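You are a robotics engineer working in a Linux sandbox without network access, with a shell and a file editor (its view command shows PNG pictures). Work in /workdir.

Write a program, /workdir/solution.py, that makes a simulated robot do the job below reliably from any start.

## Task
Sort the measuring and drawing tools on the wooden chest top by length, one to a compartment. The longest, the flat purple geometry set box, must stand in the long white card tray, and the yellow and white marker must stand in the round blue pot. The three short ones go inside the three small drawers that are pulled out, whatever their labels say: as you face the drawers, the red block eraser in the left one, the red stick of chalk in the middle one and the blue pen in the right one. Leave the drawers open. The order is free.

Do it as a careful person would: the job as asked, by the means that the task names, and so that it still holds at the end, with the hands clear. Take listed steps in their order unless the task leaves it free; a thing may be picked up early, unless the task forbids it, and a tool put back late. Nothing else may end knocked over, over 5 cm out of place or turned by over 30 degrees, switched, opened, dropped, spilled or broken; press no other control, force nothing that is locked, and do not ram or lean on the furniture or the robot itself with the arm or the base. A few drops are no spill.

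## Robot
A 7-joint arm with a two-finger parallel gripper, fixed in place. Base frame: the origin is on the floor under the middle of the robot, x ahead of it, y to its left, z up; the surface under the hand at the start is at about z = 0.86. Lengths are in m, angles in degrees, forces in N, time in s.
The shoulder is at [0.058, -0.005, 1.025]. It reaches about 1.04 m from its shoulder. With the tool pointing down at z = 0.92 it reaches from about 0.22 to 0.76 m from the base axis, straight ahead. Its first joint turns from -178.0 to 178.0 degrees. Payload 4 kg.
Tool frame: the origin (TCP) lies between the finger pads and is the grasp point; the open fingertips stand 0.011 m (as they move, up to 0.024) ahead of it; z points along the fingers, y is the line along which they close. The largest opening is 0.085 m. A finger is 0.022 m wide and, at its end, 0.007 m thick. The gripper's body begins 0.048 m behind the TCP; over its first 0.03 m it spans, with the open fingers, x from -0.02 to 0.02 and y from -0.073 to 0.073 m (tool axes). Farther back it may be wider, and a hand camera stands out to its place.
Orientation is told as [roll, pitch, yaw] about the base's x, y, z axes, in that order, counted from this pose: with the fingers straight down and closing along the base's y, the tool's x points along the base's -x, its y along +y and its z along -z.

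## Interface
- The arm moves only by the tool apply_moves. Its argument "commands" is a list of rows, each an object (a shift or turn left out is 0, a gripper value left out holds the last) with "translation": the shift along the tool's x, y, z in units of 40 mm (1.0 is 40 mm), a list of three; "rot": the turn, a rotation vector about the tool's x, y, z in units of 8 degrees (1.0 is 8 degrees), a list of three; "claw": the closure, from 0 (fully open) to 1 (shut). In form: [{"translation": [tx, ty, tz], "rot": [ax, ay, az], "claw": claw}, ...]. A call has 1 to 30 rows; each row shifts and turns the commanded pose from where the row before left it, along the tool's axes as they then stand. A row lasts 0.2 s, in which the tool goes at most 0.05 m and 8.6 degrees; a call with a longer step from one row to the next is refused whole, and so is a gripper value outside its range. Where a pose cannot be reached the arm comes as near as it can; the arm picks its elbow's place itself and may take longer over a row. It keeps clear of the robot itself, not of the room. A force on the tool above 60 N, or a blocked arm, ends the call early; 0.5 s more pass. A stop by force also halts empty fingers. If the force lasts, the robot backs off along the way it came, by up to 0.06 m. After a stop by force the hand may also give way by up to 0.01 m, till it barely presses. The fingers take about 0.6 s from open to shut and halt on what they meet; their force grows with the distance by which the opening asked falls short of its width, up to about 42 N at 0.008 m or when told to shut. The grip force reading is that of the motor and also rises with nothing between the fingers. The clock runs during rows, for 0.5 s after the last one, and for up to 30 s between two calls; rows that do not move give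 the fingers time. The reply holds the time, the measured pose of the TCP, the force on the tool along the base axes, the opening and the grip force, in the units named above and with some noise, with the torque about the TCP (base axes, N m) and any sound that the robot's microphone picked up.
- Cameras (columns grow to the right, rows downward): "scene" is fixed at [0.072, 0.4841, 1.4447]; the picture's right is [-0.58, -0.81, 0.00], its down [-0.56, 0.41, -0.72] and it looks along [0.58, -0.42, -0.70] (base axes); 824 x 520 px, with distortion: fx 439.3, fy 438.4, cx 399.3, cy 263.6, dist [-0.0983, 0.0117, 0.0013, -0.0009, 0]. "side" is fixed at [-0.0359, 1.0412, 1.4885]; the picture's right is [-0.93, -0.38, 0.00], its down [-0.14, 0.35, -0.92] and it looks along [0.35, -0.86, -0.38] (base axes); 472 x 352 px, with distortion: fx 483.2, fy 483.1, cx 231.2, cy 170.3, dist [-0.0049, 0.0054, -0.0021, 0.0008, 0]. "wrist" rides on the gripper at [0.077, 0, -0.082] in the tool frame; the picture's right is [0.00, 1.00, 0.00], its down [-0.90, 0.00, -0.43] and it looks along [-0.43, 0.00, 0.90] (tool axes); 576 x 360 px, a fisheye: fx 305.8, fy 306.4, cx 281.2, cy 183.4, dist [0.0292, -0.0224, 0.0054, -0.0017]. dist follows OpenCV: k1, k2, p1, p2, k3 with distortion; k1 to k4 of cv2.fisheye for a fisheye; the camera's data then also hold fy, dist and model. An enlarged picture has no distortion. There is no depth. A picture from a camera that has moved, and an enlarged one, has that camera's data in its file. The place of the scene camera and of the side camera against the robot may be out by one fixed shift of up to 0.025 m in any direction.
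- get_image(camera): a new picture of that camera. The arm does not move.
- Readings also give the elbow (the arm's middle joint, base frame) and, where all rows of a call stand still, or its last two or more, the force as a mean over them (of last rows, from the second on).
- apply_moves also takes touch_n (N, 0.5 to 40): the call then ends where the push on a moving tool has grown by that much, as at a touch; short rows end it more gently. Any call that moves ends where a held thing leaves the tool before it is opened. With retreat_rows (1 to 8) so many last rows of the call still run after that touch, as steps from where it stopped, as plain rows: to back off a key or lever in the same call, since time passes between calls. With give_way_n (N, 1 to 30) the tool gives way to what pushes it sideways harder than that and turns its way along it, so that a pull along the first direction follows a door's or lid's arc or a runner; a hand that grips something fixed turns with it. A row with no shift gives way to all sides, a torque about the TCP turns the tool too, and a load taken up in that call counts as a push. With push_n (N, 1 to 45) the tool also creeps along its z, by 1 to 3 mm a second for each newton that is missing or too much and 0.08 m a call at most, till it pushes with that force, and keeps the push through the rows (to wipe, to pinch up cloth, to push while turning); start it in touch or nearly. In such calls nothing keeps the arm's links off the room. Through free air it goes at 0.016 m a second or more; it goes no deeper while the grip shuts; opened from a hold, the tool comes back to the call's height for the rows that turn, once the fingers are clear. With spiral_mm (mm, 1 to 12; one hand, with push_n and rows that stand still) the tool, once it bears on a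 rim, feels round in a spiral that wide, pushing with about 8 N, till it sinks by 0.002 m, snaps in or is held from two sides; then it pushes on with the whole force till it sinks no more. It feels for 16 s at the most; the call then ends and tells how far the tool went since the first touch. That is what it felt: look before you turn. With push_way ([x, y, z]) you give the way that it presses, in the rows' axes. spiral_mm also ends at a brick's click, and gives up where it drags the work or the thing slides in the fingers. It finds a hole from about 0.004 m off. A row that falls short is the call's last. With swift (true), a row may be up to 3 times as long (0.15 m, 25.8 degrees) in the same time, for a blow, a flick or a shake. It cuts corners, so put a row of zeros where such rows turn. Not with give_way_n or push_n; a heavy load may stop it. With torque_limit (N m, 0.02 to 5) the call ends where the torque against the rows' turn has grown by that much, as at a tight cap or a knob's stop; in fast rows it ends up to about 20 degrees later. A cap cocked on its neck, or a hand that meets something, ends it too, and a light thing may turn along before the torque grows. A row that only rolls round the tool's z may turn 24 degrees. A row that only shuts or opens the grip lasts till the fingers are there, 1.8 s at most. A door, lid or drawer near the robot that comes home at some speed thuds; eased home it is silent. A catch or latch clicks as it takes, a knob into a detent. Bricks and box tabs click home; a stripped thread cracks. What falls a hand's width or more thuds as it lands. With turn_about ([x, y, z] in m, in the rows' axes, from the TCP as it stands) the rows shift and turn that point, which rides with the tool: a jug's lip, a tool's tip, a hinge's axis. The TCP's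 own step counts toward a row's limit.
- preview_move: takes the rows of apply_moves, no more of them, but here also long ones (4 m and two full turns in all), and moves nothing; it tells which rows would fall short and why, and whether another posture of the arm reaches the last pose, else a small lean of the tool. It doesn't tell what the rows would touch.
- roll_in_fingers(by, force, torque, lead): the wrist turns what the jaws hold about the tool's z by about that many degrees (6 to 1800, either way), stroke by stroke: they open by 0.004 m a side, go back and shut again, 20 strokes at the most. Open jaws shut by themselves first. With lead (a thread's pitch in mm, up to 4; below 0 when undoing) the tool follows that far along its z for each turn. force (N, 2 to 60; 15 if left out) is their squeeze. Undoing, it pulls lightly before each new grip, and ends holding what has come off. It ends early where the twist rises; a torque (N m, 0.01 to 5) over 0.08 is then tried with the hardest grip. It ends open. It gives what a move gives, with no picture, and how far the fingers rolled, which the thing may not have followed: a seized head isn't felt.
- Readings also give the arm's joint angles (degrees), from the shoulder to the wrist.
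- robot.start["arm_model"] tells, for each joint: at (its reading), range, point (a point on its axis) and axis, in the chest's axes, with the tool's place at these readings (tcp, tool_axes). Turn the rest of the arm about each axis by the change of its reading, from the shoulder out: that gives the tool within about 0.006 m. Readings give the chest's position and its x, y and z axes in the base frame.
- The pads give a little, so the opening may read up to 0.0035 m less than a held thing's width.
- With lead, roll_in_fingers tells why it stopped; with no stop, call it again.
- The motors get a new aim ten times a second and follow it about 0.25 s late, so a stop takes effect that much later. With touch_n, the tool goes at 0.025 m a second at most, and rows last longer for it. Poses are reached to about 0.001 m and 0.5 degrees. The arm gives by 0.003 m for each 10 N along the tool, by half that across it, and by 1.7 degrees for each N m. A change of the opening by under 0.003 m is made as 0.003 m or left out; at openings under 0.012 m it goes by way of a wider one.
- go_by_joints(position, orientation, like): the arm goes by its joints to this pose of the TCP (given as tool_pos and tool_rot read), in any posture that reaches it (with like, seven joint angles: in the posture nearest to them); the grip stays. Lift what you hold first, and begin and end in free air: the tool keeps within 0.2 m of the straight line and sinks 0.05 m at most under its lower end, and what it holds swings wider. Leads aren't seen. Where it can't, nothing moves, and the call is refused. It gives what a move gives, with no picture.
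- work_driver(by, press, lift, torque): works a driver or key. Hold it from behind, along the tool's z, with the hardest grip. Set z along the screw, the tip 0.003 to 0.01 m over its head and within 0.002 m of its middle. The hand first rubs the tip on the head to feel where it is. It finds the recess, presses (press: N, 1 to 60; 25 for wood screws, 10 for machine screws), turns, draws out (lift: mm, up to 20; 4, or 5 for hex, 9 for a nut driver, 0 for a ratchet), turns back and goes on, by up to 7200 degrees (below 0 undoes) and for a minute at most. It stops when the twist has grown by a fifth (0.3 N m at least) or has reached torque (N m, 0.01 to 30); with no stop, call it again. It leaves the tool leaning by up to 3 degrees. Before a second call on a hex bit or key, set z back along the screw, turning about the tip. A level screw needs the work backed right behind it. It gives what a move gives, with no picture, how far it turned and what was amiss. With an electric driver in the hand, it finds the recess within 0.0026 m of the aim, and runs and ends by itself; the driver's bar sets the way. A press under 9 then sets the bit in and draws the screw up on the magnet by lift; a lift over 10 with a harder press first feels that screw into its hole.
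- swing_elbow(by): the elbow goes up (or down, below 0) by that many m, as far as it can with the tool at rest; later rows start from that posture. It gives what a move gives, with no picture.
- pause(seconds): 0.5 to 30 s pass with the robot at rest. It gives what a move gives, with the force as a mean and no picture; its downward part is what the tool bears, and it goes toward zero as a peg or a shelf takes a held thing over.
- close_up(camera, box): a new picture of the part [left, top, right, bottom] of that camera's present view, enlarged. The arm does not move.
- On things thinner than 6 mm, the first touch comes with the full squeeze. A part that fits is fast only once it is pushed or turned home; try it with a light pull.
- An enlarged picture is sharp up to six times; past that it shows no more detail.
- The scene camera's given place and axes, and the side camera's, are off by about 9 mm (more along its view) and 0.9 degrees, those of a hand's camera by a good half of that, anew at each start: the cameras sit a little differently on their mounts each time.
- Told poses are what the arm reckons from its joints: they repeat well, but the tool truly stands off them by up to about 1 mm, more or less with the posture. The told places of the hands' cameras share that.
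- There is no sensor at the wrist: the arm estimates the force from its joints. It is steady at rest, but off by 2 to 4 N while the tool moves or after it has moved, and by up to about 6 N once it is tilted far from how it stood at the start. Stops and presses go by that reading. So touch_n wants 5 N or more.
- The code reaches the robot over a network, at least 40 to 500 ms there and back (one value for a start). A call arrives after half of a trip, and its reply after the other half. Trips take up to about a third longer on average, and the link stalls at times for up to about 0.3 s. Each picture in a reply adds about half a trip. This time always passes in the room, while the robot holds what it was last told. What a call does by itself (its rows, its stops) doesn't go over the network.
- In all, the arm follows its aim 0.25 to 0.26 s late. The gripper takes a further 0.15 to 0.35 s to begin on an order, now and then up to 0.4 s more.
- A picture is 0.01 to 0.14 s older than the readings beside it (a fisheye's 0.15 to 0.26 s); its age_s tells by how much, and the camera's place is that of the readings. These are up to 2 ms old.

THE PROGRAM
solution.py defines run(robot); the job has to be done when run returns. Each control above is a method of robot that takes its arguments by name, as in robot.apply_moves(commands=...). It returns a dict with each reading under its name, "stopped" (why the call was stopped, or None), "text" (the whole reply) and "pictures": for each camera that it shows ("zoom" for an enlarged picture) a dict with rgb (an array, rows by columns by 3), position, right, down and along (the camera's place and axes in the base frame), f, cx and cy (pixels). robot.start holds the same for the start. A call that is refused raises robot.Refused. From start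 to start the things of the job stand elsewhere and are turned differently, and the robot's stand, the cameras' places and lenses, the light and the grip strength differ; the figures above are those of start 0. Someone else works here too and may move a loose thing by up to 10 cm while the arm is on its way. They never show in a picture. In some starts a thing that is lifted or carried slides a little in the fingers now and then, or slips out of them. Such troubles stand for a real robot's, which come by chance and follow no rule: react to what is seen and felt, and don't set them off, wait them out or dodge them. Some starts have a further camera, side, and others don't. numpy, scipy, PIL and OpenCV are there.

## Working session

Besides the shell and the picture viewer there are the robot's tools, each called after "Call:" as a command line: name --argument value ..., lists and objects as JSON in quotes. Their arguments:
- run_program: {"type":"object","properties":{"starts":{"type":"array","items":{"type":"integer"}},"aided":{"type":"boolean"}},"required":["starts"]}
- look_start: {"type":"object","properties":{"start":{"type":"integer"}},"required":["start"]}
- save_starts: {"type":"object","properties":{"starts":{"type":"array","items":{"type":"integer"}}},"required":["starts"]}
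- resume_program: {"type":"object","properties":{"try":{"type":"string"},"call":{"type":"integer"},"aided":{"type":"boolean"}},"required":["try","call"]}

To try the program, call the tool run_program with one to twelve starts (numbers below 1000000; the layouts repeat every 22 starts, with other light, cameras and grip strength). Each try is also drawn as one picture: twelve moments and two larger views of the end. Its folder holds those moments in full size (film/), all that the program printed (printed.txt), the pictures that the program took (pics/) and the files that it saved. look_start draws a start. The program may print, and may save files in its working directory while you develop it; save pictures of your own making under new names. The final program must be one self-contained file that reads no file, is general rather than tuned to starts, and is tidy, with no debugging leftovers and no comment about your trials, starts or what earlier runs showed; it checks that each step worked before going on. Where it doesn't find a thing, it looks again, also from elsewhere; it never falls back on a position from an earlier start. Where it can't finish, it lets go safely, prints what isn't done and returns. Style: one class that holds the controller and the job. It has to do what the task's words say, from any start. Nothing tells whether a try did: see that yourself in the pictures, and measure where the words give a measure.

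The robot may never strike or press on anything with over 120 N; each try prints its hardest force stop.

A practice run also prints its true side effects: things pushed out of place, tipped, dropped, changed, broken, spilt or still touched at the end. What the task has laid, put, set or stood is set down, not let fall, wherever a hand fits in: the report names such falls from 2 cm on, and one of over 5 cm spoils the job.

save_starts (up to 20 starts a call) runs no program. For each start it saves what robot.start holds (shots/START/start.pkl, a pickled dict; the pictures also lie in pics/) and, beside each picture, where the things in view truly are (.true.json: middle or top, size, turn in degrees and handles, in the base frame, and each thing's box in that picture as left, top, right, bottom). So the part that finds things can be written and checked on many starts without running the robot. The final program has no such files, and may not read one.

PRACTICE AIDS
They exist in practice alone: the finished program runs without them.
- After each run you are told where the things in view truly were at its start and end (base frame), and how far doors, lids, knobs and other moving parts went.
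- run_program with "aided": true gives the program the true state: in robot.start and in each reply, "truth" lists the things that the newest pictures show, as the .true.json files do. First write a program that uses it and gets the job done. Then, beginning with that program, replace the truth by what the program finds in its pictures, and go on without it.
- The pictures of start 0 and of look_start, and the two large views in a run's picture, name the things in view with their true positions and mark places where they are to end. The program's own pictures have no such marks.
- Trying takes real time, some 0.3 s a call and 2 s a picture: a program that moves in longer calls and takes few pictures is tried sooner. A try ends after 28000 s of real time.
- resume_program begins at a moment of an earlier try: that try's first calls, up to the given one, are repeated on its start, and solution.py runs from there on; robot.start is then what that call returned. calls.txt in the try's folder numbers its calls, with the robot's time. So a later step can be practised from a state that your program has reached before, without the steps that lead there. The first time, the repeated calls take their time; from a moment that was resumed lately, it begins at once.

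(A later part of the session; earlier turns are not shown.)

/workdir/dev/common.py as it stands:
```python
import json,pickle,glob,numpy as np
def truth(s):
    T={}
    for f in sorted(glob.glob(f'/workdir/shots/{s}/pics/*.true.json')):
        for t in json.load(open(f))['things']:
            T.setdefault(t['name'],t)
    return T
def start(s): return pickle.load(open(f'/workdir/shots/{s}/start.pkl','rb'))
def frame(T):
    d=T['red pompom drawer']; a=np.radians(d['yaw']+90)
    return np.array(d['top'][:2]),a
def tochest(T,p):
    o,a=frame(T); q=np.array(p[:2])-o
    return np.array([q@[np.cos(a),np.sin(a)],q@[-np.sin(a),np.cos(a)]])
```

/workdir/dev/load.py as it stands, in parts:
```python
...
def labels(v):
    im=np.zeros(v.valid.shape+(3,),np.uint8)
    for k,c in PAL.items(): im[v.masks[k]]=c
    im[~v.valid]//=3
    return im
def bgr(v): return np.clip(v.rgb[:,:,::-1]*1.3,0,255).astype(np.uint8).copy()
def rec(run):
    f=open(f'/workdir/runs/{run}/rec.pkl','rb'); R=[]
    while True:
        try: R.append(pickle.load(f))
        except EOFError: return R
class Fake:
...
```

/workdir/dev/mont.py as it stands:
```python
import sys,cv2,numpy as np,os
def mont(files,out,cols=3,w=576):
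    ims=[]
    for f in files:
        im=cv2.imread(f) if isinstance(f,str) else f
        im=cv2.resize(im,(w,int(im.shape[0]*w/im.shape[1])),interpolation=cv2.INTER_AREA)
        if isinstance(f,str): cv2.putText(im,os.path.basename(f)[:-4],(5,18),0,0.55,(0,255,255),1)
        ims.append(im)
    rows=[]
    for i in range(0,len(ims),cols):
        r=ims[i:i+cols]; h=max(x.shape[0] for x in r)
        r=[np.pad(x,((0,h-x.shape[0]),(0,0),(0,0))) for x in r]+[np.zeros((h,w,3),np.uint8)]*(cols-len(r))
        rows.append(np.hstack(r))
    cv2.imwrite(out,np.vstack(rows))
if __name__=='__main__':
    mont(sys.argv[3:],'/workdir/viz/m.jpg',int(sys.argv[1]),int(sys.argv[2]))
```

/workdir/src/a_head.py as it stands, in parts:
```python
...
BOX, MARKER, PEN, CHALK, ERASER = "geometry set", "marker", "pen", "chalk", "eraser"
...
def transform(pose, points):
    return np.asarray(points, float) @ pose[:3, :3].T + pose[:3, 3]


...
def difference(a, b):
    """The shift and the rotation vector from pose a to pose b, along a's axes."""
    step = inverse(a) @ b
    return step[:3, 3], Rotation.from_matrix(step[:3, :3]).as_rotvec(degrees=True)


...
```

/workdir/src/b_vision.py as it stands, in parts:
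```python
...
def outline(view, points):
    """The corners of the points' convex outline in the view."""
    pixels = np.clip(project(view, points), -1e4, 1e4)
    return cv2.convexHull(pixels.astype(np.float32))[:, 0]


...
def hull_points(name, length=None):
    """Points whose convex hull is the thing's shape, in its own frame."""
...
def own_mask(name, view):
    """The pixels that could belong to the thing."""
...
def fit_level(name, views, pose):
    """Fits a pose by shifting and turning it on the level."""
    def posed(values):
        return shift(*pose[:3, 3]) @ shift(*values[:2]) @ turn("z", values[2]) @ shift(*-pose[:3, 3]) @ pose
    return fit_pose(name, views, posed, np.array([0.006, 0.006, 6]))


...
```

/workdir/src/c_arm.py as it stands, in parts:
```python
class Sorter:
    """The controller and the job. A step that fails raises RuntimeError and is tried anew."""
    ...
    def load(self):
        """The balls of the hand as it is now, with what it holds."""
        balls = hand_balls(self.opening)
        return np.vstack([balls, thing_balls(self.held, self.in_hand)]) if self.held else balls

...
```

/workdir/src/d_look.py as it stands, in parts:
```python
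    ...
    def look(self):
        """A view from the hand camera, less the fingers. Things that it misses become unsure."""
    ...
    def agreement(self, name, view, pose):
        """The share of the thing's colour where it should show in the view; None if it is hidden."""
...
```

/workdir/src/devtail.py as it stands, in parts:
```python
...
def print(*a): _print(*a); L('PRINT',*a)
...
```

```bash
cd /workdir; cat src/d_look.py
```

```text
    # ------------------------------------------------------------ looking

    def look(self):
        """A view from the hand camera, less the fingers. Things that it misses become unsure."""
        self.read(self.robot.pause(seconds=0.5))
        self.check_grip()
        view = make_view(self.robot.get_image(camera="wrist")["pictures"]["wrist"], self.gains)
        view.pose = view.told @ self.mounting
        for *centre, radius in hand_balls(self.opening):
            if centre[2] > -0.08:
                view.valid &= ~stencil(view, transform(self.tool, centre + CORNERS * (2 * radius + 0.008)))
        self.unsure |= {name for name, pose in self.things.items()
                        if name != self.held and is_absent(name, view, pose)}
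        return view

    def look_at(self, point, distance=0.36, yaws=(0, -40, 40, -80, 80, 140, -140), tilts=(0, 15, 30)):
        """Looks at a point of the chest's frame from one of these sides; the earlier ones are preferred."""
        plans = []
        for (rank, yaw), tilt, farther, aside in itertools.product(
                enumerate(yaws), tilts, (0, 0.06, 0.12), (-30, 30) if self.held else (0,)):
            camera = shift(*CAMERA_PLACE) @ turn("YX", (CAMERA_PITCH, aside))
            pose = (self.chest @ shift(*point) @ turn("ZY", (yaw, -tilt)) @ shift(z=distance + farther)
                    @ turn("z", 180) @ DOWN @ inverse(camera))
            if self.hand_room([pose], self.load()) > 0.025:
                cost = 0.3 * rank + abs(tilt - tilts[0]) / 30 + 10 * farther
                plans.append(SimpleNamespace(poses=[pose], cost=cost))
        self.travel(self.choose(plans, tries=6), "look there")
        return self.look()

    def views_of(self, *targets):
        """A view for each set of look_at's arguments, as far as the arm can take them."""
        views = []
        for target in targets:
            try:
                views.append(self.look_at(*target))
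            except RuntimeError as trouble:
                print(f"Skipping a look: {trouble}.")
        return views

    def survey(self, stagger=0.0):
        """Views of the whole top, from left to right."""
        ahead = inverse(self.chest)[1, 3] + stagger
        return self.views_of(*[((-0.2, ahead + y, 0), 0.38) for y in (0.32, 0.11, -0.1, -0.31, -0.52)])

    # ------------------------------------------------------------ finding things

    def find_chest(self):
        """Measures the drawer wall and the open drawers, and returns views of the top."""
        pictures = [self.robot.start["pictures"][camera] for camera in ("scene", "wrist")]
        seen = [make_view(picture, white_balance(picture["rgb"])) for picture in pictures]
        for stagger in (0.0, 0.06, -0.06):
            self.chest = rough_wall(seen)
            self.unknown = [slab(self.chest, (-0.4, 0.3), (-1, 1), (0, 0.13)),
                            slab(self.chest, (-0.06, 0.3), (-1, 1), (0, 0.8))]
            walls = self.views_of(((0, stagger - 0.35, 0.1), 0.36, (-35,), (55, 40)),
                                  ((0, stagger, 0.15), 0.3, (0,), (55, 40)),
                                  ((0, stagger + 0.3, 0.1), 0.36, (35,), (55, 40)))
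            tops = self.survey(stagger)
            seen = walls + tops or seen
            fit = fit_wall(seen, rough_wall(seen)) if walls else None
            chest = open_drawers(seen, fit[0]) if fit else None
            if chest is not None:
                self.chest, self.mounting, self.unknown = chest, fit[1], []
                return tops
        raise RuntimeError("the open drawers were not found")

    def on_top(self, points):
        """Whether points in the chest's frame lie over its free top or an open drawer."""
        x, y = points[..., 0], np.abs(points[..., 1])
        back = np.where((y < 1.5 * COLUMN) & (points[..., 2] < DRAWER_RIM - 0.02), DRAWER_BACK, -0.008)
        return (x > FRONT_EDGE - 0.01) & (x < back) & (y < TOP_HALF_LENGTH)

    def mark_tray(self, view):
        """The tray is the grey that stands over the chest's top and is no drawer."""
        grey = view.masks["grey"] & view.valid
        x, y, _ = on_plane(view, pixels_of(grey), self.chest, 2, 0).T
        grey[grey] = (x > FRONT_EDGE + 0.005) & (x < -0.012) & (np.abs(y) < TOP_HALF_LENGTH - 0.01)
        drawers = CORNERS * (-DRAWER_FRONT + 0.01, 3 * COLUMN, DRAWER_RIM) + (DRAWER_FRONT / 2, 0, DRAWER_RIM / 2)
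        grey &= ~stencil(view, transform(self.chest, drawers), 2)
        view.masks[TRAY] = ndimage.binary_opening(ndimage.binary_closing(grey, iterations=3), iterations=4)

    def resting_guesses(self, name, view):
        """Poses in which the thing could rest where the view shows its colour."""
        size = SIZE[name]
        for pixels in blobs(own_mask(name, view), 1500 if name in (BOX, TRAY, POT) else 80):
            for stance in (np.eye(4), turn("y", -90), turn("x", 90))[:3 if name in (BOX, ERASER) else 1]:
                height = -lowest(name, stance)
                points = on_plane(view, pixels, self.chest, 2, height)
                x, y, _ = points.mean(0)
                if name in THIN and x > DRAWER_FRONT and abs(y) < 1.5 * COLUMN:
                    points = on_plane(view, pixels, self.chest, 2, height + DRAWER_FLOOR)
                middle = self.chest @ shift(*points.mean(0))
                if not self.on_top(points.mean(0)):
                    continue
                if name in THIN:
                    yaw = heading(np.linalg.eigh(np.cov(points[:, :2].T))[1][:, 1])
                    poses = [middle @ turn("z", yaw) @ shift(x) @ stance for x in np.linspace(-0.4, 0.4, 9) * size[0]]
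                elif name in (BOX, TRAY):
                    offsets = np.linspace(-0.05, 0.05, 5 if name == TRAY else 3)
                    poses = [middle @ shift(x, y) @ turn("z", yaw) @ stance
                             for x in offsets for y in offsets for yaw in range(0, 180, 15)]
                else:
                    poses = [middle]
                shape = hull_points(name)
                yield max(poses, key=lambda pose: support(name, view, transform(pose, shape)))

    def agreement(self, name, view, pose):
        """The share of the thing's colour where it should show in the view; None if it is hidden."""
        spots = itertools.product(np.linspace(-0.36, 0.36, 11), (-0.25, 0, 0.25), (0,))
        points = transform(pose, np.array(list(spots)) * SIZE[name])
        rays = view.pose[:3, 3] - points
        rays = (rays / norm(rays, axis=1, keepdims=True))[:, None] * np.arange(0.008, 0.2, 0.004)[:, None]
        shown = sample(view, view.valid, points) & (clearance(points[:, None] + rays, 0.002, self.walls((name,))) > 0)
        if shown.sum() < 6:
            return None
        return sample(view, share(own_mask(name, view), 3), points[shown]).astype(bool).mean()

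    def borne_out(self, name, views, pose):
        """Whether the views show the thing in that pose (a tool: two of them) and none speaks against it."""
        near = [view for view in views if norm(view.pose[:3, 3] - pose[:3, 3]) < 0.56]
        shares = [part for part in (self.agreement(name, view, pose) for view in near) if part is not None]
        return (sum(part > 0.6 for part in shares) >= (2 if name in TOOLS else 1) and np.mean(shares) > 0.7
                and not any(is_absent(name, view, pose) for view in near))

    def resting_poses(self, name, views):
        """Poses in which the thing seems to lie or stand level, the likeliest first."""
        shape, guesses = hull_points(name), []
        for view in views:
            for pose in self.resting_guesses(name, view):
                if likeness(name, view, transform(pose, shape)) > 0.15:
                    pose = fit_level(name, [view], pose)
                    guesses.append((likeness(name, view, transform(pose, shape)), pose))
        least = 0.35 if name == TRAY else 0.55
        for score, pose in sorted(guesses, key=lambda guess: -guess[0]):
            if score > least:
                good = [view for view in views if likeness(name, view, transform(pose, shape)) > least]
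                yield fit_level(name, good, pose)

    def leaning_poses(self, name, views):
        """Poses of any slant that fit the views, the likeliest first."""
        shape = hull_points(name)

        def total(pose):
            return sum(support(name, view, transform(pose, shape)) for view in views)

        def possible(pose):
            return (self.on_top(transform(inverse(self.chest), pose[:3, 3])) and 0 < pose[2, 3] - TOP_HEIGHT < 0.16
                    and max(likeness(name, view, transform(pose, shape)) for view in views) > 0.2)

        guesses = list(triangulate(name, views))
        if name == BOX:
            turns = Rotation.random(150, self.random).as_rotvec(degrees=True)
            guesses = [nudged(pose, np.r_[0, 0, 0, rotation]) for pose in guesses[:4] for rotation in turns]
        guesses = sorted(guesses, key=total, reverse=True)
        guesses = list(itertools.islice(filter(possible, guesses), 6))
        if name in self.things and views:
            guesses.append(self.things[name])
        return sorted(filter(possible, (fit_freely(name, views, pose) for pose in guesses)), key=total, reverse=True)

    def locate(self, name, views):
        """Notes the thing's likeliest pose in the views, and tells whether they bear it out."""
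        if name == TRAY:
            for view in views:
                self.mark_tray(view)
        self.unsure.add(name)
        for search in (self.resting_poses, self.leaning_poses)[:2 if name in TOOLS else 1]:
            for pose in search(name, views):
                self.things.setdefault(name, pose)
                if self.borne_out(name, views, pose):
                    self.things[name] = barcode_down(views, pose) if name == BOX else pose
                    self.unsure.discard(name)
                    return True
        return False

    def look_round(self, name):
        """Looks from several sides where the thing should be; if it is not there, that place is forgotten."""
        if name in self.things:
            x, y, z = transform(inverse(self.chest), self.things[name][:3, 3])
            point = (np.clip(x, FRONT_EDGE + 0.05, -0.06), y, min(z, 0.06))
            tilts = (12, 20, 28) if name in DRAWER_OF and x > DRAWER_FRONT else (28, 18, 38)
            views = self.views_of((point, 0.32, (60, 40, 80), tilts))
            for yaws in ((-60, -40, -80), (0, 20, -20), (150, -150, 110, -110)):
                views += self.views_of((point, 0.32, yaws, tilts))
                if self.locate(name, views):
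                    return True
            del self.things[name]
        return False

    def find(self, name):
        """Looks for the thing where it was last seen, and then all over the top."""
        if self.look_round(name):
            return
        for stagger in (0.0, 0.1):
            if self.locate(name, self.survey(stagger)) or self.look_round(name):
                return
        self.unsure.discard(name)
        raise RuntimeError(f"the {name} was not found")

    def confirm(self, name):
        """Looks once more before the hand goes on, and returns the thing's pose as it shows from here."""
        view = self.look()
        pose = fit_level(name, [view], self.things[name])
        offset, rotation = difference(self.things[name], pose)
        agreement = self.agreement(name, view, pose)
        if agreement is None:
            pose = self.things[name]
        elif agreement < 0.5 or norm(offset) > 0.012 or norm(rotation) > 10:
            self.unsure.add(name)
        if self.unsure:
            raise RuntimeError(f"the {min(self.unsure)} is not where it was")
        return pose

    def outline_in_hand(self, view, pose, stiffness):
        """The held thing's pose in the tool frame, as it shows if it slid and turned between the pads."""
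        pads = shift(z=0.018)
        name = self.held

        def posed(values):
            slid = shift(0, values[0], values[3] if name == BOX else 0)
            return self.tool @ slid @ pads @ turn("y", values[1]) @ inverse(pads) @ pose @ shift(values[2])

        view.masks[name] = view.masks[COLOUR[name]]
        shape = hull_points(name, MARKER_BARREL if name == MARKER else None)
        return inverse(self.tool) @ fit_pose(name, [view], posed, np.array([0.001, 5, 0.005, 0.005]), shape, stiffness)

    def check_hold(self):
        """Looks at the held thing and tells whether it has slid in the fingers since the last look."""
        seen = self.outline_in_hand(self.look(), self.as_seen, 15)
        slide = seen @ inverse(self.as_seen)
        corners = transform(self.in_hand, CORNERS * SIZE[self.held])
        self.in_hand, self.as_seen = slide @ self.in_hand, seen
        return norm(transform(slide, corners) - corners, axis=1).max()
```

```bash
cd /workdir; cat src/e_job.py; cat src/devtail.py; cat dev/load.py; cat dev/events.py dev/pics.py
```

```text
    # ------------------------------------------------------------ picking up

    def lies_flat(self, name):
        pose = self.things[name]
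        return pose[2, 3] < TOP_HEIGHT + 0.032 and np.abs(pose[2, :3]).max() > 0.999

    def grasp_plans(self, name, grips):
        """Ways to take the thing with one of these grips: each has a hover pose, a grasp and a lift."""
        pose, width = self.things[name], grip_width(name)
        if name == BOX:
            sides = [(pose @ turn("xz", (x, z)), z / 60) for x in (0, 180) for z in (0, 180)]
        else:
            level = along(pose[:3, 3], pose[:3, 1 if name == ERASER and abs(pose[2, 0]) > 0.9 else 0])
            level[2, 3] += lowest(name, pose) - lowest(name, level)
            sides = [(level @ turn("z", z), 0) for z in (0, 180)]
        for (side, side_cost), (grip, cost) in itertools.product(sides, grips):
            grasp = side @ grip
            if name != BOX and not self.lies_flat(name):
                grasp = grasp @ shift(z=np.clip(transform(grasp, (0, 0, 0.035))[2] - TOP_HEIGHT, 0, 0.007))
            hover, lifted = grasp @ shift(z=-0.08), shift(z=0.06 if name == BOX else 0.09) @ grasp
            deepest = grasp @ shift(z=0.005 if name == BOX else 0)
            room = min(self.hand_room([grasp, lifted], hand_balls(width), (name,)),
                       self.hand_room([hover], hand_balls(MAX_OPENING)))
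            for spare in (0.034, 0.022, 0.012) if room > 0.001 else ():
                least = min(room, self.hand_room([hover, deepest], hand_balls(width + spare), (name,)))
                if least > 0.001:
                    yield SimpleNamespace(poses=[hover, grasp, lifted], in_hand=inverse(grasp) @ side, spare=spare,
                                          cost=side_cost + cost + tightness(least) + tightness(spare / 2))
                if least >= min(room, 0.015):
                    break

    def best_grasp(self, name, grips):
        """The best way to take the thing, with an eye on the way to its compartment."""
        plans = list(self.grasp_plans(name, grips))
        if not plans:
            return None
        puts = sorted(self.put_plans(name, inverse(good_grips(name)[0][0]), self.home_paths(name)),
                      key=lambda plan: plan.cost + self.random.random())[:16]
        onward = [(track[0], plan.cost + cost) for plan in puts
                  for track, cost in zip(*self.postures_for(plan.poses)) if cost < np.inf]
        return self.choose(plans, 24, [np.array(column) for column in zip(*onward)])

    def touch_down(self, pose, leeway):
        """Goes down to a surface that is expected at the pose, and stops on it."""
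        self.glide(shift(z=leeway) @ pose, step=0.005, touch_n=9)
        if not self.feel(shift(z=-leeway - 0.006) @ pose):
            raise RuntimeError("no surface was felt")

    def pick(self, name):
        plan = self.best_grasp(name, good_grips(name))
        if plan is None and name == BOX and self.lies_flat(BOX):
            self.pull_to_edge()
            plan = self.best_grasp(name, good_grips(name))
        elif plan is None:
            plan = self.best_grasp(name, any_grips(name))
        self.travel(plan, f"take the {name}")
        opening = grip_width(name) + plan.spare
        self.set_opening(opening)
        seen, (_, grasp, lifted) = self.confirm(name), plan.poses
        if name in THIN and self.lies_flat(name):
            growth = tip_reach(grip_width(name)) - tip_reach(opening) + 0.001
            self.touch_down(shift(z=-growth) @ seen @ inverse(self.things[name]) @ grasp, 0.005)
            self.glide(shift(z=growth) @ self.aim)
            self.things[name] = seen
        else:
            self.glide(grasp, step=0.005, touch_n=9)
        self.confirm(name)
        self.set_opening(GRIP_OPENING[name])
        if not self.grips(name):
            self.set_opening(opening)
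            raise RuntimeError(f"the fingers missed the {name}")
        self.held, self.in_hand = name, plan.in_hand
        self.as_seen = self.outline_in_hand(self.look(), self.in_hand, 5)
        self.leave(lifted @ inverse(grasp) @ self.aim)

    def pull_plans(self):
        """Ways to slide the flat box with two fingertips until a long side stands out over the edge."""
        box = inverse(self.chest) @ self.things[BOX]
        start = self.chest @ shift(*box[:3, 3]) @ turn("z", heading(box[:3, 0]) % 180 - 90)
        balls = thing_balls(BOX, turn("z", 90))
        at_start = self.hand_room([start], balls, (BOX,))
        for aside in np.arange(-0.21, 0.22, 0.03):
            goal = self.chest @ shift(FRONT_EDGE + SIZE[BOX][1] / 2 - OVERHANG, box[1, 3] + aside, box[2, 3])
            if self.hand_room([start, goal], balls, (BOX,)) < min(0.004, at_start - 0.004):
                continue
            end = goal @ inverse(start) @ self.things[BOX]
            grasp = max((end @ turn("x", x) @ good_grips(BOX)[0][0] for x in (0, 180)),
                        key=lambda pose: pose[:3, 2] @ self.chest[:3, 0])
            cost = 15 * abs(aside) + self.postures_for([grasp @ shift(z=-0.08), grasp])[1].min()
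            for yaw in (0, 180):
                press = shift(0.03, 0, SIZE[BOX][2] / 2 + tip_reach(PULL_OPENING)) @ turn("z", yaw) @ DOWN
                poses = [shift(z=0.07) @ start @ press, start @ press, goal @ press, shift(z=0.07) @ goal @ press]
                room = self.hand_room(poses, hand_balls(PULL_OPENING), (BOX,))
                if room > 0.002:
                    yield SimpleNamespace(poses=poses, end=end, cost=cost + tightness(room))

    def pull_to_edge(self):
        plan = self.choose(self.pull_plans(), 8)
        self.travel(plan, f"slide the {BOX} to the edge")
        _, start, goal, _ = plan.poses
        self.set_opening(PULL_OPENING)
        self.confirm(BOX)
        self.touch_down(start, 0.006)
        self.confirm(BOX)
        self.send(self.rows_through([goal @ inverse(start) @ self.aim], 0.003), push_n=12)
        self.trail = [shift(z=0.08) @ self.tool]
        self.back_out()
        self.set_opening(MAX_OPENING)
        self.things[BOX] = plan.end
        self.find(BOX)

    # ------------------------------------------------------------ putting down

    def drawer_paths(self, name):
        drawer = self.chest @ shift(y=DRAWER_OF[name] * COLUMN)
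        over = DRAWER_RIM + 0.016
        if name == PEN:  # longer than the drawer's mouth, it goes in slantwise with its far end low
            for side, x, pitch in itertools.product((-1, 1), (-0.032, -0.038, -0.044), range(-7, 16, 2)):
                stages = ((-0.21, over, 8), (-0.108, over, 12), (x - 0.025, 0.066, 12), (x - 0.007, 0.04, 7),
                          (x, DRAWER_FLOOR, 0))
                yield [poised(name, drawer @ shift(x, side * 0.0115, z), side * 24, pitch + dip)
                       for x, z, dip in stages], abs(pitch) / 15
        else:
            for x, pitch in itertools.product((-0.07, -0.062, -0.054), range(-20, 26, 5)):
                stages = ((-0.19, over), (x - 0.012, over), (x, 0.05), (x, DRAWER_FLOOR))
                yield [poised(name, drawer @ shift(x, 0, z), 0, pitch) for x, z in stages], abs(pitch) / 15

    def holder_paths(self, name):
        holder = HOLDER_OF[name]
        depth = SIZE[holder][2]
        floor = self.things[holder] @ shift(z=HOLDER_FLOOR - depth / 2)
        if name == MARKER:
            ends = [(floor @ shift(z=0.001) @ turn("ZY", (yaw, 80)) @ shift(-SIZE[name][0] / 2), 0)
                    for yaw in range(0, 360, 15)]
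        else:
            ends = [(poised(name, floor @ shift(x), side + yaw, pitch), abs(yaw) / 50 + 10 * abs(x) + 3 * (pitch > 0))
                    for x in (0, -0.02, 0.02) for side in (0, 180) for yaw in range(-36, 37, 12) for pitch in (-90, 90)]
        return [([shift(z=depth + 0.025) @ end, end], cost) for end, cost in ends]

    def home_paths(self, name):
        """Paths of the thing that end with it on the floor of its compartment, and their costs."""
        return self.drawer_paths(name) if name in DRAWER_OF else self.holder_paths(name)

    def spare_paths(self, name):
        """Paths that end with the thing on the free top, where it is easy to take again."""
        here = transform(inverse(self.chest), self.tool[:3, 3])[1]
        pitches = (0, 90, 180, 270) if name == BOX else (0, -10, 10, 20)
        for y, yaw, pitch in itertools.product(np.arange(-0.5, 0.51, 0.06), (-90, -45, 45, 90), pitches):
            end = poised(name, self.chest @ shift(-0.255, y), yaw, pitch)
            room = self.hand_room([end], thing_balls(name, np.eye(4)))
            if room > 0.01:
                yield [shift(z=0.08) @ end, end], 2 * abs(y - here) + tightness(room / 4) + abs(pitch) % 90 / 5

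    def put_plans(self, name, in_hand, paths):
        """Ways to bring the thing down one of the paths, let go of it and get out again."""
        width = grip_width(name)
        release = width + (0.025 if name == BOX else 0.011)
        loaded, empty = np.vstack([hand_balls(width), thing_balls(name, in_hand)]), hand_balls(release)
        for path, cost in paths:
            poses = [pose @ inverse(in_hand) for pose in path]
            away = poses[-1] @ shift(z=-0.08)
            if name in DRAWER_OF:
                away = shift(z=0.09) @ poses[-1] @ shift(z=-0.03)
            room = self.hand_room([poses[-1], away], empty, (name,))
            if room > -0.001:
                room = min(room, self.hand_room(poses, loaded, (name,)))
            if room > (-0.001 if name in DRAWER_OF else 0.003):
                yield SimpleNamespace(poses=[*poses, away], release=release, cost=cost + tightness(room))

    def put(self, paths):
        """Sets the held thing down at the end of one of the paths, unless none of them can be taken."""
        name, paths = self.held, list(paths)
        for _ in range(3):
            plan = self.choose(self.put_plans(name, self.in_hand, paths), 20)
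            if plan is None:
                return False
            self.travel(plan, f"put the {name} down")
            if self.check_hold() < 0.004:
                break
        if self.unsure:
            raise RuntimeError(f"the {min(self.unsure)} is not where it was")
        *way, end, away = plan.poses[1:]
        if way:
            self.glide(way[0], step=0.015)
            self.glide(*way[1:], step=0.005, touch_n=9)
        self.touch_down(end, 0.01)
        if name in HOLDER_OF and (self.check_hold() > 0.025 or HOLDER_OF[name] in self.unsure):
            raise RuntimeError(f"the {name} did not come down as it should")
        self.let_go()
        self.set_opening(plan.release)
        self.trail = [away]
        self.leave(away)
        self.set_opening(MAX_OPENING)
        return True

    # ------------------------------------------------------------ the job

    def is_sorted(self, name):
        """Whether the thing was last seen lying in its drawer or standing in its holder."""
        if name == self.held or name in self.unsure or not {name, HOLDER_OF.get(name, name)} <= set(self.things):
            return False
        if name in DRAWER_OF:
            pose = inverse(self.chest @ shift(y=DRAWER_OF[name] * COLUMN)) @ self.things[name]
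            top = transform(pose, CORNERS * SIZE[name])[:, 2].max()
            return pose[0, 3] > DRAWER_FRONT and abs(pose[1, 3]) < DRAWER_WIDTH / 2 and top < DRAWER_RIM - 0.01
        holder = HOLDER_OF[name]
        pose = inverse(self.things[holder]) @ self.things[name]
        if abs(pose[2, 0]) < (0.97 if name == BOX else 0.7) or pose[2, 3] > 0.08:
            return False
        at_rim = pose[:3, 3] + pose[:3, 0] * (SIZE[holder][2] / 2 - pose[2, 3]) / pose[2, 0]
        return norm(at_rim[:2] / SIZE[holder][:2]) < 0.5

    def recover(self, name):
        """Gets the hand back into free air after a step that went wrong."""
        doubtful = HOLDER_OF.get(name) if self.held else name
        if doubtful in self.things:
            self.unsure.add(doubtful)
        self.back_out()
        if self.held and not self.grips(self.held):
            self.let_go()
        if not self.held:
            self.set_opening(MAX_OPENING)

    def sort(self, name):
        """Works on the thing until it is seen in its compartment, or the attempts are used up."""
        for _ in range(ATTEMPTS):
            try:
                for other in SIZE:
                    if other in self.unsure or other in (name, HOLDER_OF.get(name)) and other not in self.things:
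                        self.find(other)
                if self.is_sorted(name):
                    return
                if not self.held:
                    self.pick(name)
                if not (self.put(self.home_paths(name)) or self.put(self.spare_paths(name))):
                    raise RuntimeError(f"there is no clear way to put the {name} down")
            except RuntimeError as trouble:
                print(f"Trying again: {trouble}.")
                self.recover(name)
                if name not in self.things:
                    return
        self.free_hand()

    def free_hand(self):
        """Sets down what is still held: on a free spot, or else on whatever lies below."""
        try:
            if self.held:
                self.unsure.clear()
                self.put(self.spare_paths(self.held))
        except RuntimeError:
            self.recover(self.held)
        if self.held:
            self.send(self.rows_through([shift(z=-0.3) @ self.aim], 0.004), touch_n=7)
            self.let_go()
            self.set_opening(self.opening + 0.012)
            self.back_out()
            self.set_opening(MAX_OPENING)

    def do_job(self):
        try:
            views = self.find_chest()
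        except RuntimeError as trouble:
            print(f"Nothing is sorted: {trouble}.")
            return
        for name in SIZE:
            self.locate(name, views)
        for _ in range(ROUNDS):
            left = [name for name in TOOLS if not self.is_sorted(name)]
            if not left:
                break
            for name in left:
                self.sort(name)
            self.survey()
        self.views_of(((-0.25, inverse(self.chest)[1, 3], 0), 0.45))
        for name in TOOLS:
            if not self.is_sorted(name):
                print(f"Not done: the {name} was not seen in its compartment.")

import time,pickle
np.set_printoptions(precision=4,suppress=True,linewidth=200)
LOG=open('log.txt','w')
def L(*a): LOG.write(' '.join(map(str,a))+'\n'); LOG.flush()
_print=print
def print(*a): _print(*a); L('PRINT',*a)
class Spy:
    def __init__(s,r):
        s.r=r; s.start=r.start; s.Refused=r.Refused; s.n=0; s.f=open('rec.pkl','wb'); pickle.dump((0,'start',{},r.start),s.f); s.T={}; s.H={}; s.S=None; s.cpu=time.process_time()
    def truth(s,r):
        if 'tool_pos' in r: s.tool=shift(*r["tool_pos"]) @ turn("xyz", r["tool_rot"]) @ DOWN
        for t in r.get('truth') or []:
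            if 'centre' not in t: continue
            n=t['name']; v=np.r_[t['centre'],t.get('yaw',0)/1000,t.get('tilt',0)/1000]
            if n in s.T and np.abs(v-s.T[n]).max()>0.0015:
                L('      T',n,t['centre'],t.get('yaw'),t.get('tilt'),'z',t.get('foot_top_z'),'inhand',(transform(inverse(s.tool),t['centre'])*1000).round(1))
            s.T[n]=v
    def __getattr__(s,name):
        def call(**kw):
            s.n+=1; cpu=time.process_time()-s.cpu
            try: r=getattr(s.r,name)(**kw)
            except s.Refused as e: L('#',s.n,name,'REFUSED',e); pickle.dump((s.n,name,kw,{'refused':str(e)}),s.f); raise
            pickle.dump((s.n,name,kw,r),s.f); s.f.flush()
            if 't' in r:
                p=np.array(r['tool_pos']) if s.S is None or s.S.chest is None else transform(inverse(s.S.chest),r['tool_pos'])
                if name!='pause': L('#',s.n,name[:2],'t%.0f'%r['t'],'cpu%.0f'%cpu if cpu>2 else '',(p*1000).round(1),'w%.1f'%(1000*r['gripper_width']),r['gripper_force'],'F',np.round(r['ft_force']).astype(int),
                  (str(np.array(r['joint angles']).round().astype(int))+' dl%.0f'%np.abs(np.array(kw['like'])-r['joint angles']).max() if 'like' in kw else ''),(r['stopped'] or '')[:45],{k:v for k,v in r.items() if k not in s.start and 'joints allow' not in k and k!='truth' and k!='mean force' and 'stopped' not in k} or '')
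            else: L('#',s.n,name)
            s.truth(r); s.cpu=time.process_time()
            return r
        return call
NAMES={BOX:'geometry set',TRAY:'display tray',POT:'blue pen pot',PEN:'blue pen',CHALK:'red chalk',ERASER:'red eraser',MARKER:'marker',REEL:'green thread reel'}
class Dev(Sorter):
    def snap(s,tag):
        d={k:v for k,v in s.__dict__.items() if k!='robot'}; pickle.dump(d,open('state_%03d_%s.pkl'%(s.robot.n,tag),'wb'))
    def locate(s,name,views):
        s.snap('locate'); r=super().locate(name,views); p=s.things.get(name); t=s.robot.T.get(NAMES[name])
        L('@ locate',name,len(views),r,*(() if p is None else ((transform(inverse(s.chest),p[:3,3])*1000).round(),'rise %.0f'%np.degrees(np.arcsin(np.clip(p[2,0],-1,1))),'err',None if t is None else ((p[:3,3]-t[:3])*1000).round(1),'sorted' if name in TOOLS and s.is_sorted(name) else ''))); return r
    def check_hold(s):
        s.snap('hold'); r=super().check_hold(); t=s.robot.T.get(NAMES[s.held])
        L('@ hold',s.held,'%.1f'%(r*1000),(s.in_hand[:3,3]*1000).round(1),None if t is None else (transform(inverse(s.tool),t[:3])*1000).round(1)); return r
    def look(s):
        u=set(s.unsure); v=super().look()
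        if s.unsure-u: L('@ ABSENT',s.unsure-u); s.snap('absent')
        return v
    def pick(s,name): L('@ ===== pick',name); s.snap('pick'); super().pick(name)
    def put(s,paths): s.snap('put'); r=super().put(paths); L('@ put',r); return r
    def confirm(s,name):
        s.snap('confirm'); p=super().confirm(name); t=s.robot.T.get(NAMES[name]); o,r=difference(s.things[name],p)
        L('@ confirm',(o*1000).round(1),'%.1f'%norm(r),'err',None if t is None else ((p[:3,3]-t[:3])*1000).round(1)); return p
    def travel(s,plan,purpose):
        if plan and 'look' not in purpose: L('@ travel',purpose,'cost %.1f'%plan.cost)
        super().travel(plan,purpose)
def run(robot):
    robot=Spy(robot); robot.S=Dev(robot); robot.S.do_job()
import sys,types,os
import numpy as np
np.set_printoptions(precision=4,suppress=True,linewidth=200)
src=''.join(open('/workdir/src/'+f).read() for f in sorted(os.listdir('/workdir/src')) if f[1]=='_')
exec(compile(src,'sol','exec'))
from common import *
def true_chest(s):
    T={**truth(s%22)}; o,a=frame(T); return shift(*o,0.86)@turn('z',np.degrees(a))@shift(0.035)
PAL={'wood':(40,90,140),'grey':(170,170,170),'red':(0,0,255),'yellow':(0,255,255),'green':(0,255,0),'blue':(255,80,0),'purple':(255,0,255)}
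def labels(v):
    im=np.zeros(v.valid.shape+(3,),np.uint8)
    for k,c in PAL.items(): im[v.masks[k]]=c
    im[~v.valid]//=3
    return im
def bgr(v): return np.clip(v.rgb[:,:,::-1]*1.3,0,255).astype(np.uint8).copy()
def rec(run):
    f=open(f'/workdir/runs/{run}/rec.pkl','rb'); R=[]
    while True:
        try: R.append(pickle.load(f))
        except EOFError: return R
class Fake:
    Refused=ValueError
    def __init__(s,st): s.start=st; s.cur=st
    def pause(s,seconds): return s.cur
    def get_image(s,camera): return s.pic
def replay_views(run,which=None):
    R=rec(run); r=Fake(R[0][3]); S=Sorter(r); V=[]
    for n,name,kw,rep in R[1:]:
        if 't' in rep: r.cur=rep
        if name=='get_image' and kw['camera']=='wrist' and (which is None or which(n,len(V))):
            r.pic=rep; v=S.look(); v.tool=S.tool; v.n=n; v.opening=S.opening; v.truth=rep.get('truth'); V.append(v)
    return S,V
NAMES={BOX:'geometry set',TRAY:'display tray',POT:'blue pen pot',PEN:'blue pen',CHALK:'red chalk',ERASER:'red eraser',MARKER:'marker',REEL:'green thread reel'}
def err(name,pose,T):
    t=T.get(NAMES[name])
    if pose is None: return 'NONE'
    if t is None: return '?'
    e=(pose[:3,3]-t['centre'])*1000; a=(heading(pose[:3,0])-t['yaw']-(0 if name==TRAY else 90)+90)%180-90
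    return '%.1f,%.1f,%.1f'%tuple(e)+('' if name in (POT,REEL) else '/%.0f'%a)
"""lists moves of things that are not held, slides in the hand and slips (aided runs)"""
import sys; sys.path.insert(0,'/workdir/dev')
from load import *
for run in sys.argv[1:]:
    run=os.path.basename(run); s=int(run.split('start')[1].split('_')[0]); C=inverse(true_chest(s)); R=rec(run); P={}; H={}; held=False; print(run); t0=0; tool=None
    for n,name,kw,r in R:
        if 'tool_pos' in r:
            prev=tool; tool=shift(*r["tool_pos"]) @ turn("xyz", r["tool_rot"]) @ DOWN; t=r['t']; was=held; held=r['gripper_force']>3 and r['gripper_width']<0.03
            if held and not was: t0=t
            if r['stopped'] and 'as much as' not in r['stopped'] and (was or 'left the tool' not in r['stopped']): print('   #%d t%.1f (held %.1f)'%(n,t,t-t0),name,r['stopped'][:60],r.get('heard',''),transform(C,tool[:3,3]).round(3))
        for k in r.get('truth') or []:
            if k['name'] not in NAMES.values(): continue
            c=np.array(k['centre']); h=transform(inverse(tool),c); nm=k['name']
            if nm in P and norm(c-P[nm])>0.004 and norm(h-H[nm])>0.003:
                print('   #%d t%.1f'%(n,t),name[:2],nm,'HELD%.1f'%(t-t0) if held else '',transform(C,P[nm]).round(3),'->',transform(C,c).round(3),k['yaw'],k['tilt'],'inhand',(H[nm]*1000).round(),(h*1000).round())
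            P[nm]=c; H[nm]=h
import sys; sys.path.insert(0,'/workdir/dev')
import pickle,cv2,numpy as np
from mont import mont
def rec(run):
    f=open(f'/workdir/runs/{run}/rec.pkl','rb'); R=[]
    while True:
        try: R.append(pickle.load(f))
        except EOFError: return R
ims=[]
for a in sys.argv[3:]:
    if '_' in a: R={r[0]:r for r in rec(a)}; continue
    p=list(R[int(a)][3]['pictures'].values())[0]
    im=np.clip(p['rgb'][:,:,::-1]*1.3,0,255).astype(np.uint8).copy(); cv2.putText(im,a,(5,22),0,0.7,(0,255,255),2); ims.append(im)
mont(ims,'/workdir/viz/m.jpg',int(sys.argv[1]),int(sys.argv[2]))
```

```bash
cd /workdir; ls runs | tail -8; ls runs/013_start0 | head -20; grep -n "PRINT\|=====" runs/013_start0/log.txt; grep -n "PRINT\|=====\|ABSENT" runs/013_start5/log.txt
```

```text
010_start3
010_start5
010_start7
010_start9
011_start9
012_start2
013_start0
013_start5
calls.txt
film
film.png
log.txt
pics
printed.txt
rec.pkl
solution.py
state_027_locate.pkl
state_027_pick.pkl
state_032_confirm.pkl
state_037_confirm.pkl
state_043_put.pkl
state_044_hold.pkl
state_059_locate.pkl
state_059_pick.pkl
state_061_confirm.pkl
state_066_confirm.pkl
state_072_put.pkl
state_073_hold.pkl
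28:@ ===== pick eraser
68:@ ===== pick chalk
110:@ ===== pick pen
151:@ ===== pick marker
161:PRINT Trying again: the marker is not where it was.
172:@ ===== pick marker
182:PRINT Trying again: the marker is not where it was.
193:@ ===== pick marker
203:PRINT Trying again: the marker is not where it was.
214:@ ===== pick marker
224:PRINT Trying again: the marker is not where it was.
235:@ ===== pick marker
245:PRINT Trying again: the marker is not where it was.
253:@ ===== pick marker
263:PRINT Trying again: the marker is not where it was.
271:@ ===== pick marker
281:PRINT Trying again: the marker is not where it was.
289:@ ===== pick geometry set
366:@ ===== pick marker
379:PRINT Trying again: the marker is not where it was.
390:@ ===== pick marker
400:PRINT Trying again: the marker is not where it was.
411:@ ===== pick marker
421:PRINT Trying again: the marker is not where it was.
429:@ ===== pick marker
439:PRINT Trying again: the marker is not where it was.
447:@ ===== pick marker
457:PRINT Trying again: the marker is not where it was.
465:@ ===== pick marker
475:PRINT Trying again: the marker is not where it was.
486:@ ===== pick marker
499:PRINT Trying again: the marker is not where it was.
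520:@ ===== pick marker
530:PRINT Trying again: the marker is not where it was.
541:@ ===== pick marker
554:PRINT Trying again: the marker is not where it was.
562:@ ===== pick marker
572:PRINT Trying again: the marker is not where it was.
580:@ ===== pick marker
590:PRINT Trying again: the marker is not where it was.
598:@ ===== pick marker
608:PRINT Trying again: the marker is not where it was.
616:@ ===== pick marker
626:PRINT Trying again: the marker is not where it was.
634:@ ===== pick marker
644:PRINT Trying again: the marker is not where it was.
659:PRINT Not done: the marker was not seen in its compartment.
31:@ ===== pick eraser
74:@ ===== pick chalk
96:PRINT Trying again: the chalk slipped out of the fingers.
106:@ ===== pick chalk
148:@ ===== pick pen
163:PRINT Trying again: the pen slipped out of the fingers.
173:@ ===== pick pen
201:PRINT Trying again: no surface was felt.
246:@ ===== pick pen
291:@ ===== pick marker
329:@ ABSENT {'pot'}
331:PRINT Trying again: the marker did not come down as it should.
381:@ ABSENT {'pot'}
383:PRINT Trying again: the marker did not come down as it should.
399:PRINT Skipping a look: the marker slipped out of the fingers.
406:@ ===== pick marker
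446:PRINT Skipping a look: there is no clear way to look there.
451:@ ===== pick geometry set
```

```bash
cd /workdir; sed -n 151,172p runs/013_start0/log.txt; ls runs/013_start0 | wc -l; ls runs/013_start5 | grep -i "absent\|hold"; python3 dev/pics.py 2 700 013_start0 114 119 013_start5 258 288
```

```text
@ ===== pick marker
@ travel take the marker cost 1.3
# 124 go t268  [-277.1  227.1  105. ] w85.3 0.0 F [-1  0  1] [-25  23 -83 118  36  58 116] dl1  
# 125 ap t269  [-277.2  227.1  105. ] w47.3 0.1 F [-1  0  1]   
# 127 get_image
@ confirm [-1.7  1.2  0. ] 0.3 err [ 2.   0.3 -0. ]
# 128 ap t274  [-262.   228.4   28.1] w47.3 0.1 F [-1  0  1]   
# 129 ap t276  [-262.   229.    23.1] w47.3 0.0 F [0 0 2]  stopped in row 7: the force on the tool chang 
# 130 ap t277  [-262.2  228.9   26.6] w47.3 0.0 F [0 1 1]   
# 132 get_image
PRINT Trying again: the marker is not where it was.
# 133 ap t282  [-276.4  228.4  105.3] w47.3 0.0 F [-1  0  2]   
# 134 ap t284  [-276.9  228.   105. ] w85.3 0.1 F [-2  0  1]   
# 135 go t287  [-241.5  109.   177.9] w85.3 0.1 F [ 0  2 -1] [-86  53 -96 119   2  50  74] dl0  
# 137 get_image
# 138 go t293  [-280.8  180.7  171.1] w85.3 0.2 F [1 0 1] [-57  22 -86 108   2  67  22] dl0  
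# 139 go t297  [-325.7  230.   172.6] w85.3 0.0 F [ 0 -1  1] [ -6  23 -74 100  26  88 -37] dl2  
# 140 go t301  [-321.6  262.5  168.4] w85.3 0.0 F [-1 -1  2] [ 25  21 -54 101  36  89 -94] dl2  
# 141 go t304  [-318.4  320.9  177.7] w85.3 0.0 F [-2 -1  1] [  72   28  -17   97   46   97 -142] dl1  
# 143 get_image
@ locate marker 2 True [-221.  238.    6.] rise 0 err [-0.1  0.8 -0. ] 
@ ===== pick marker
120
state_044_hold.pkl
state_106_hold.pkl
state_160_hold.pkl
state_169_hold.pkl
state_172_hold.pkl
state_175_hold.pkl
state_178_hold.pkl
state_181_hold.pkl
state_208_hold.pkl
state_211_hold.pkl
state_246_hold.pkl
state_252_hold.pkl
state_256_hold.pkl
state_258_absent.pkl
state_276_hold.pkl
state_282_hold.pkl
state_286_hold.pkl
state_288_absent.pkl
state_320_hold.pkl
state_324_hold.pkl
state_371_hold.pkl
state_375_hold.pklTraceback (most recent call last):
  File "/workdir/dev/pics.py", line 12, in <module>
    p=list(R[int(a)][3]['pictures'].values())[0]
      ~~~~~~~~~~~~~~~~~~~~~~~~~~~~~~~~~~~~~~~^^^
IndexError: list index out of range
```

```bash
cd /workdir; python3 dev/pics.py 2 700 013_start0 127 132 013_start5 258 288; ls runs/013_start0 | grep confirm | head -12
```

```text
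state_032_confirm.pkl
state_037_confirm.pkl
state_061_confirm.pkl
state_066_confirm.pkl
state_093_confirm.pkl
state_098_confirm.pkl
state_125_confirm.pkl
state_130_confirm.pkl
state_145_confirm.pkl
state_150_confirm.pkl
state_165_confirm.pkl
state_170_confirm.pkl
```

View /workdir/viz/m.jpg

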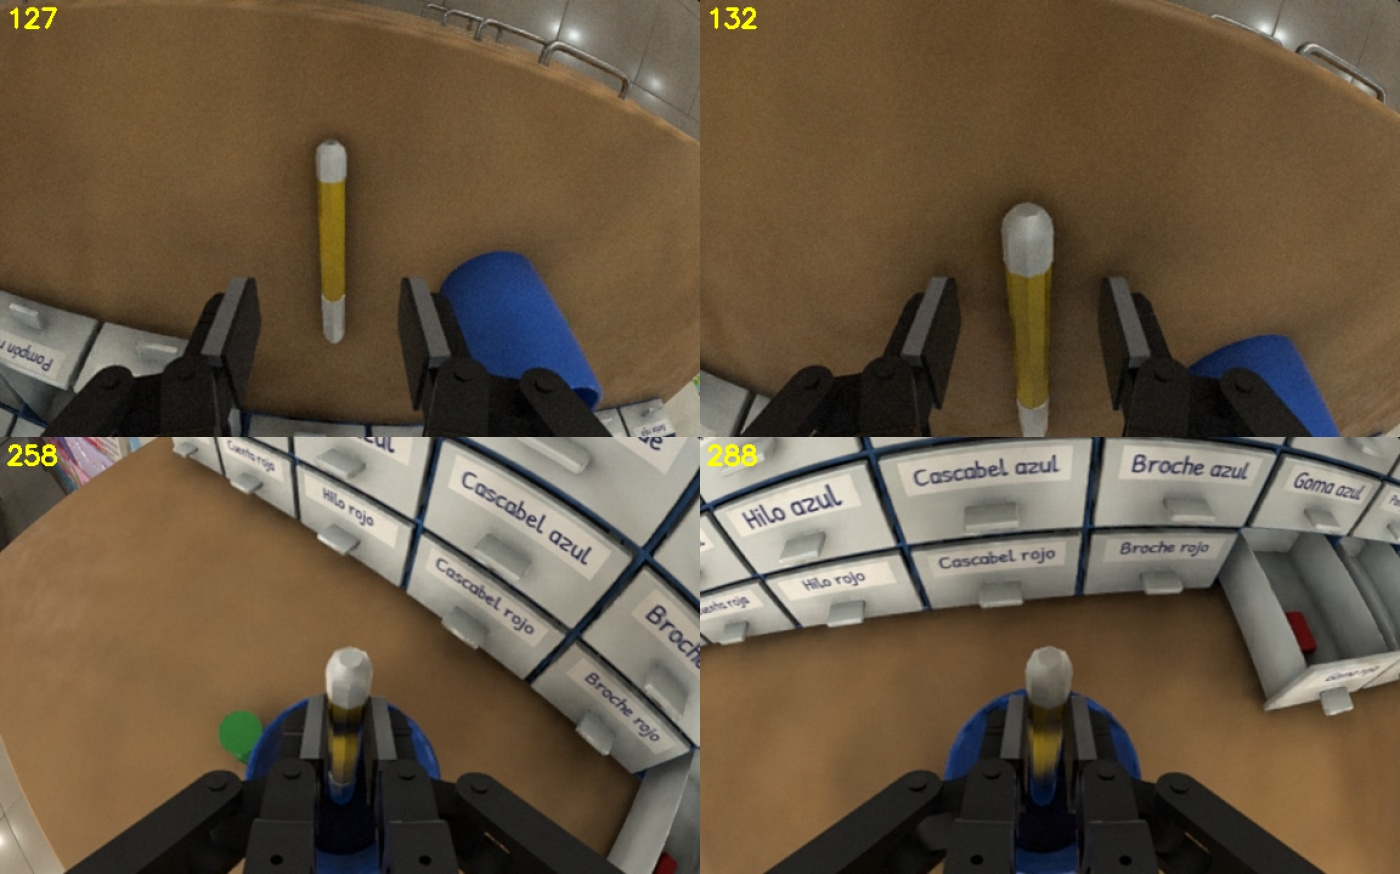

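```bash
cd /workdir; cat >> dev/load.py <<'EOF'
import glob
_R={}
def restore(run,path):
    """Sorter in a snapshot's state, whose next look gives the next recorded picture"""
    if run not in _R: _R.clear(); _R[run]=rec(run)
    R=_R[run]; n0=int(os.path.basename(path).split('_')[1]); r=Fake(R[0][3]); S=Sorter(r); S.__dict__.update(pickle.load(open(path,'rb'))); S.T={}
    for n,name,kw,rep in R:
        if 't' in rep: r.cur=rep
        for t in rep.get('truth') or []: S.T[t['name']]=t
        if n>n0 and name=='get_image': r.pic=rep; S.n=n; break
    return S
def states(run,tag): return sorted(glob.glob(f'/workdir/runs/{run}/state_*_{tag}.pkl'))
EOF
cat > /tmp/c.py <<'EOF'
import sys; sys.path.insert(0,'/workdir/dev')
from load import *
from mont import mont
ims=[]
for run,f in (('013_start0','130_confirm'),('013_start0','098_confirm'),('013_start5','256_hold')):
    S=restore(run,f'/workdir/runs/{run}/state_{f}.pkl'); v=S.look(); name=PEN if '098' in f else MARKER
    p=fit_level(name,[v],S.things[name]); print(difference(S.things[name],p),S.agreement(name,v,p),S.unsure)
    im=bgr(v); cv2.polylines(im,[outline(v,transform(p,hull_points(name))).astype(np.int32)],True,(0,255,0)); l=labels(v); o=np.dstack([own_mask(name,v)*255]*3).astype(np.uint8)
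    ims+=[a[130:520,250:620] for a in (im,l,o)]
mont(ims,'/workdir/viz/m.jpg',3,400)
EOF
python3 /tmp/c.py
```

```text
(array([-0.0279, -0.0001,  0.    ]), array([0.    , 0.    , 0.2845])) 1.0 set()
(array([ 0.0014, -0.    ,  0.    ]), array([0.   , 0.   , 0.106])) 0.696969696969697 set()
(array([-0., -0.,  0.]), array([ 0.,  0., -0.])) None {'pot'}
```

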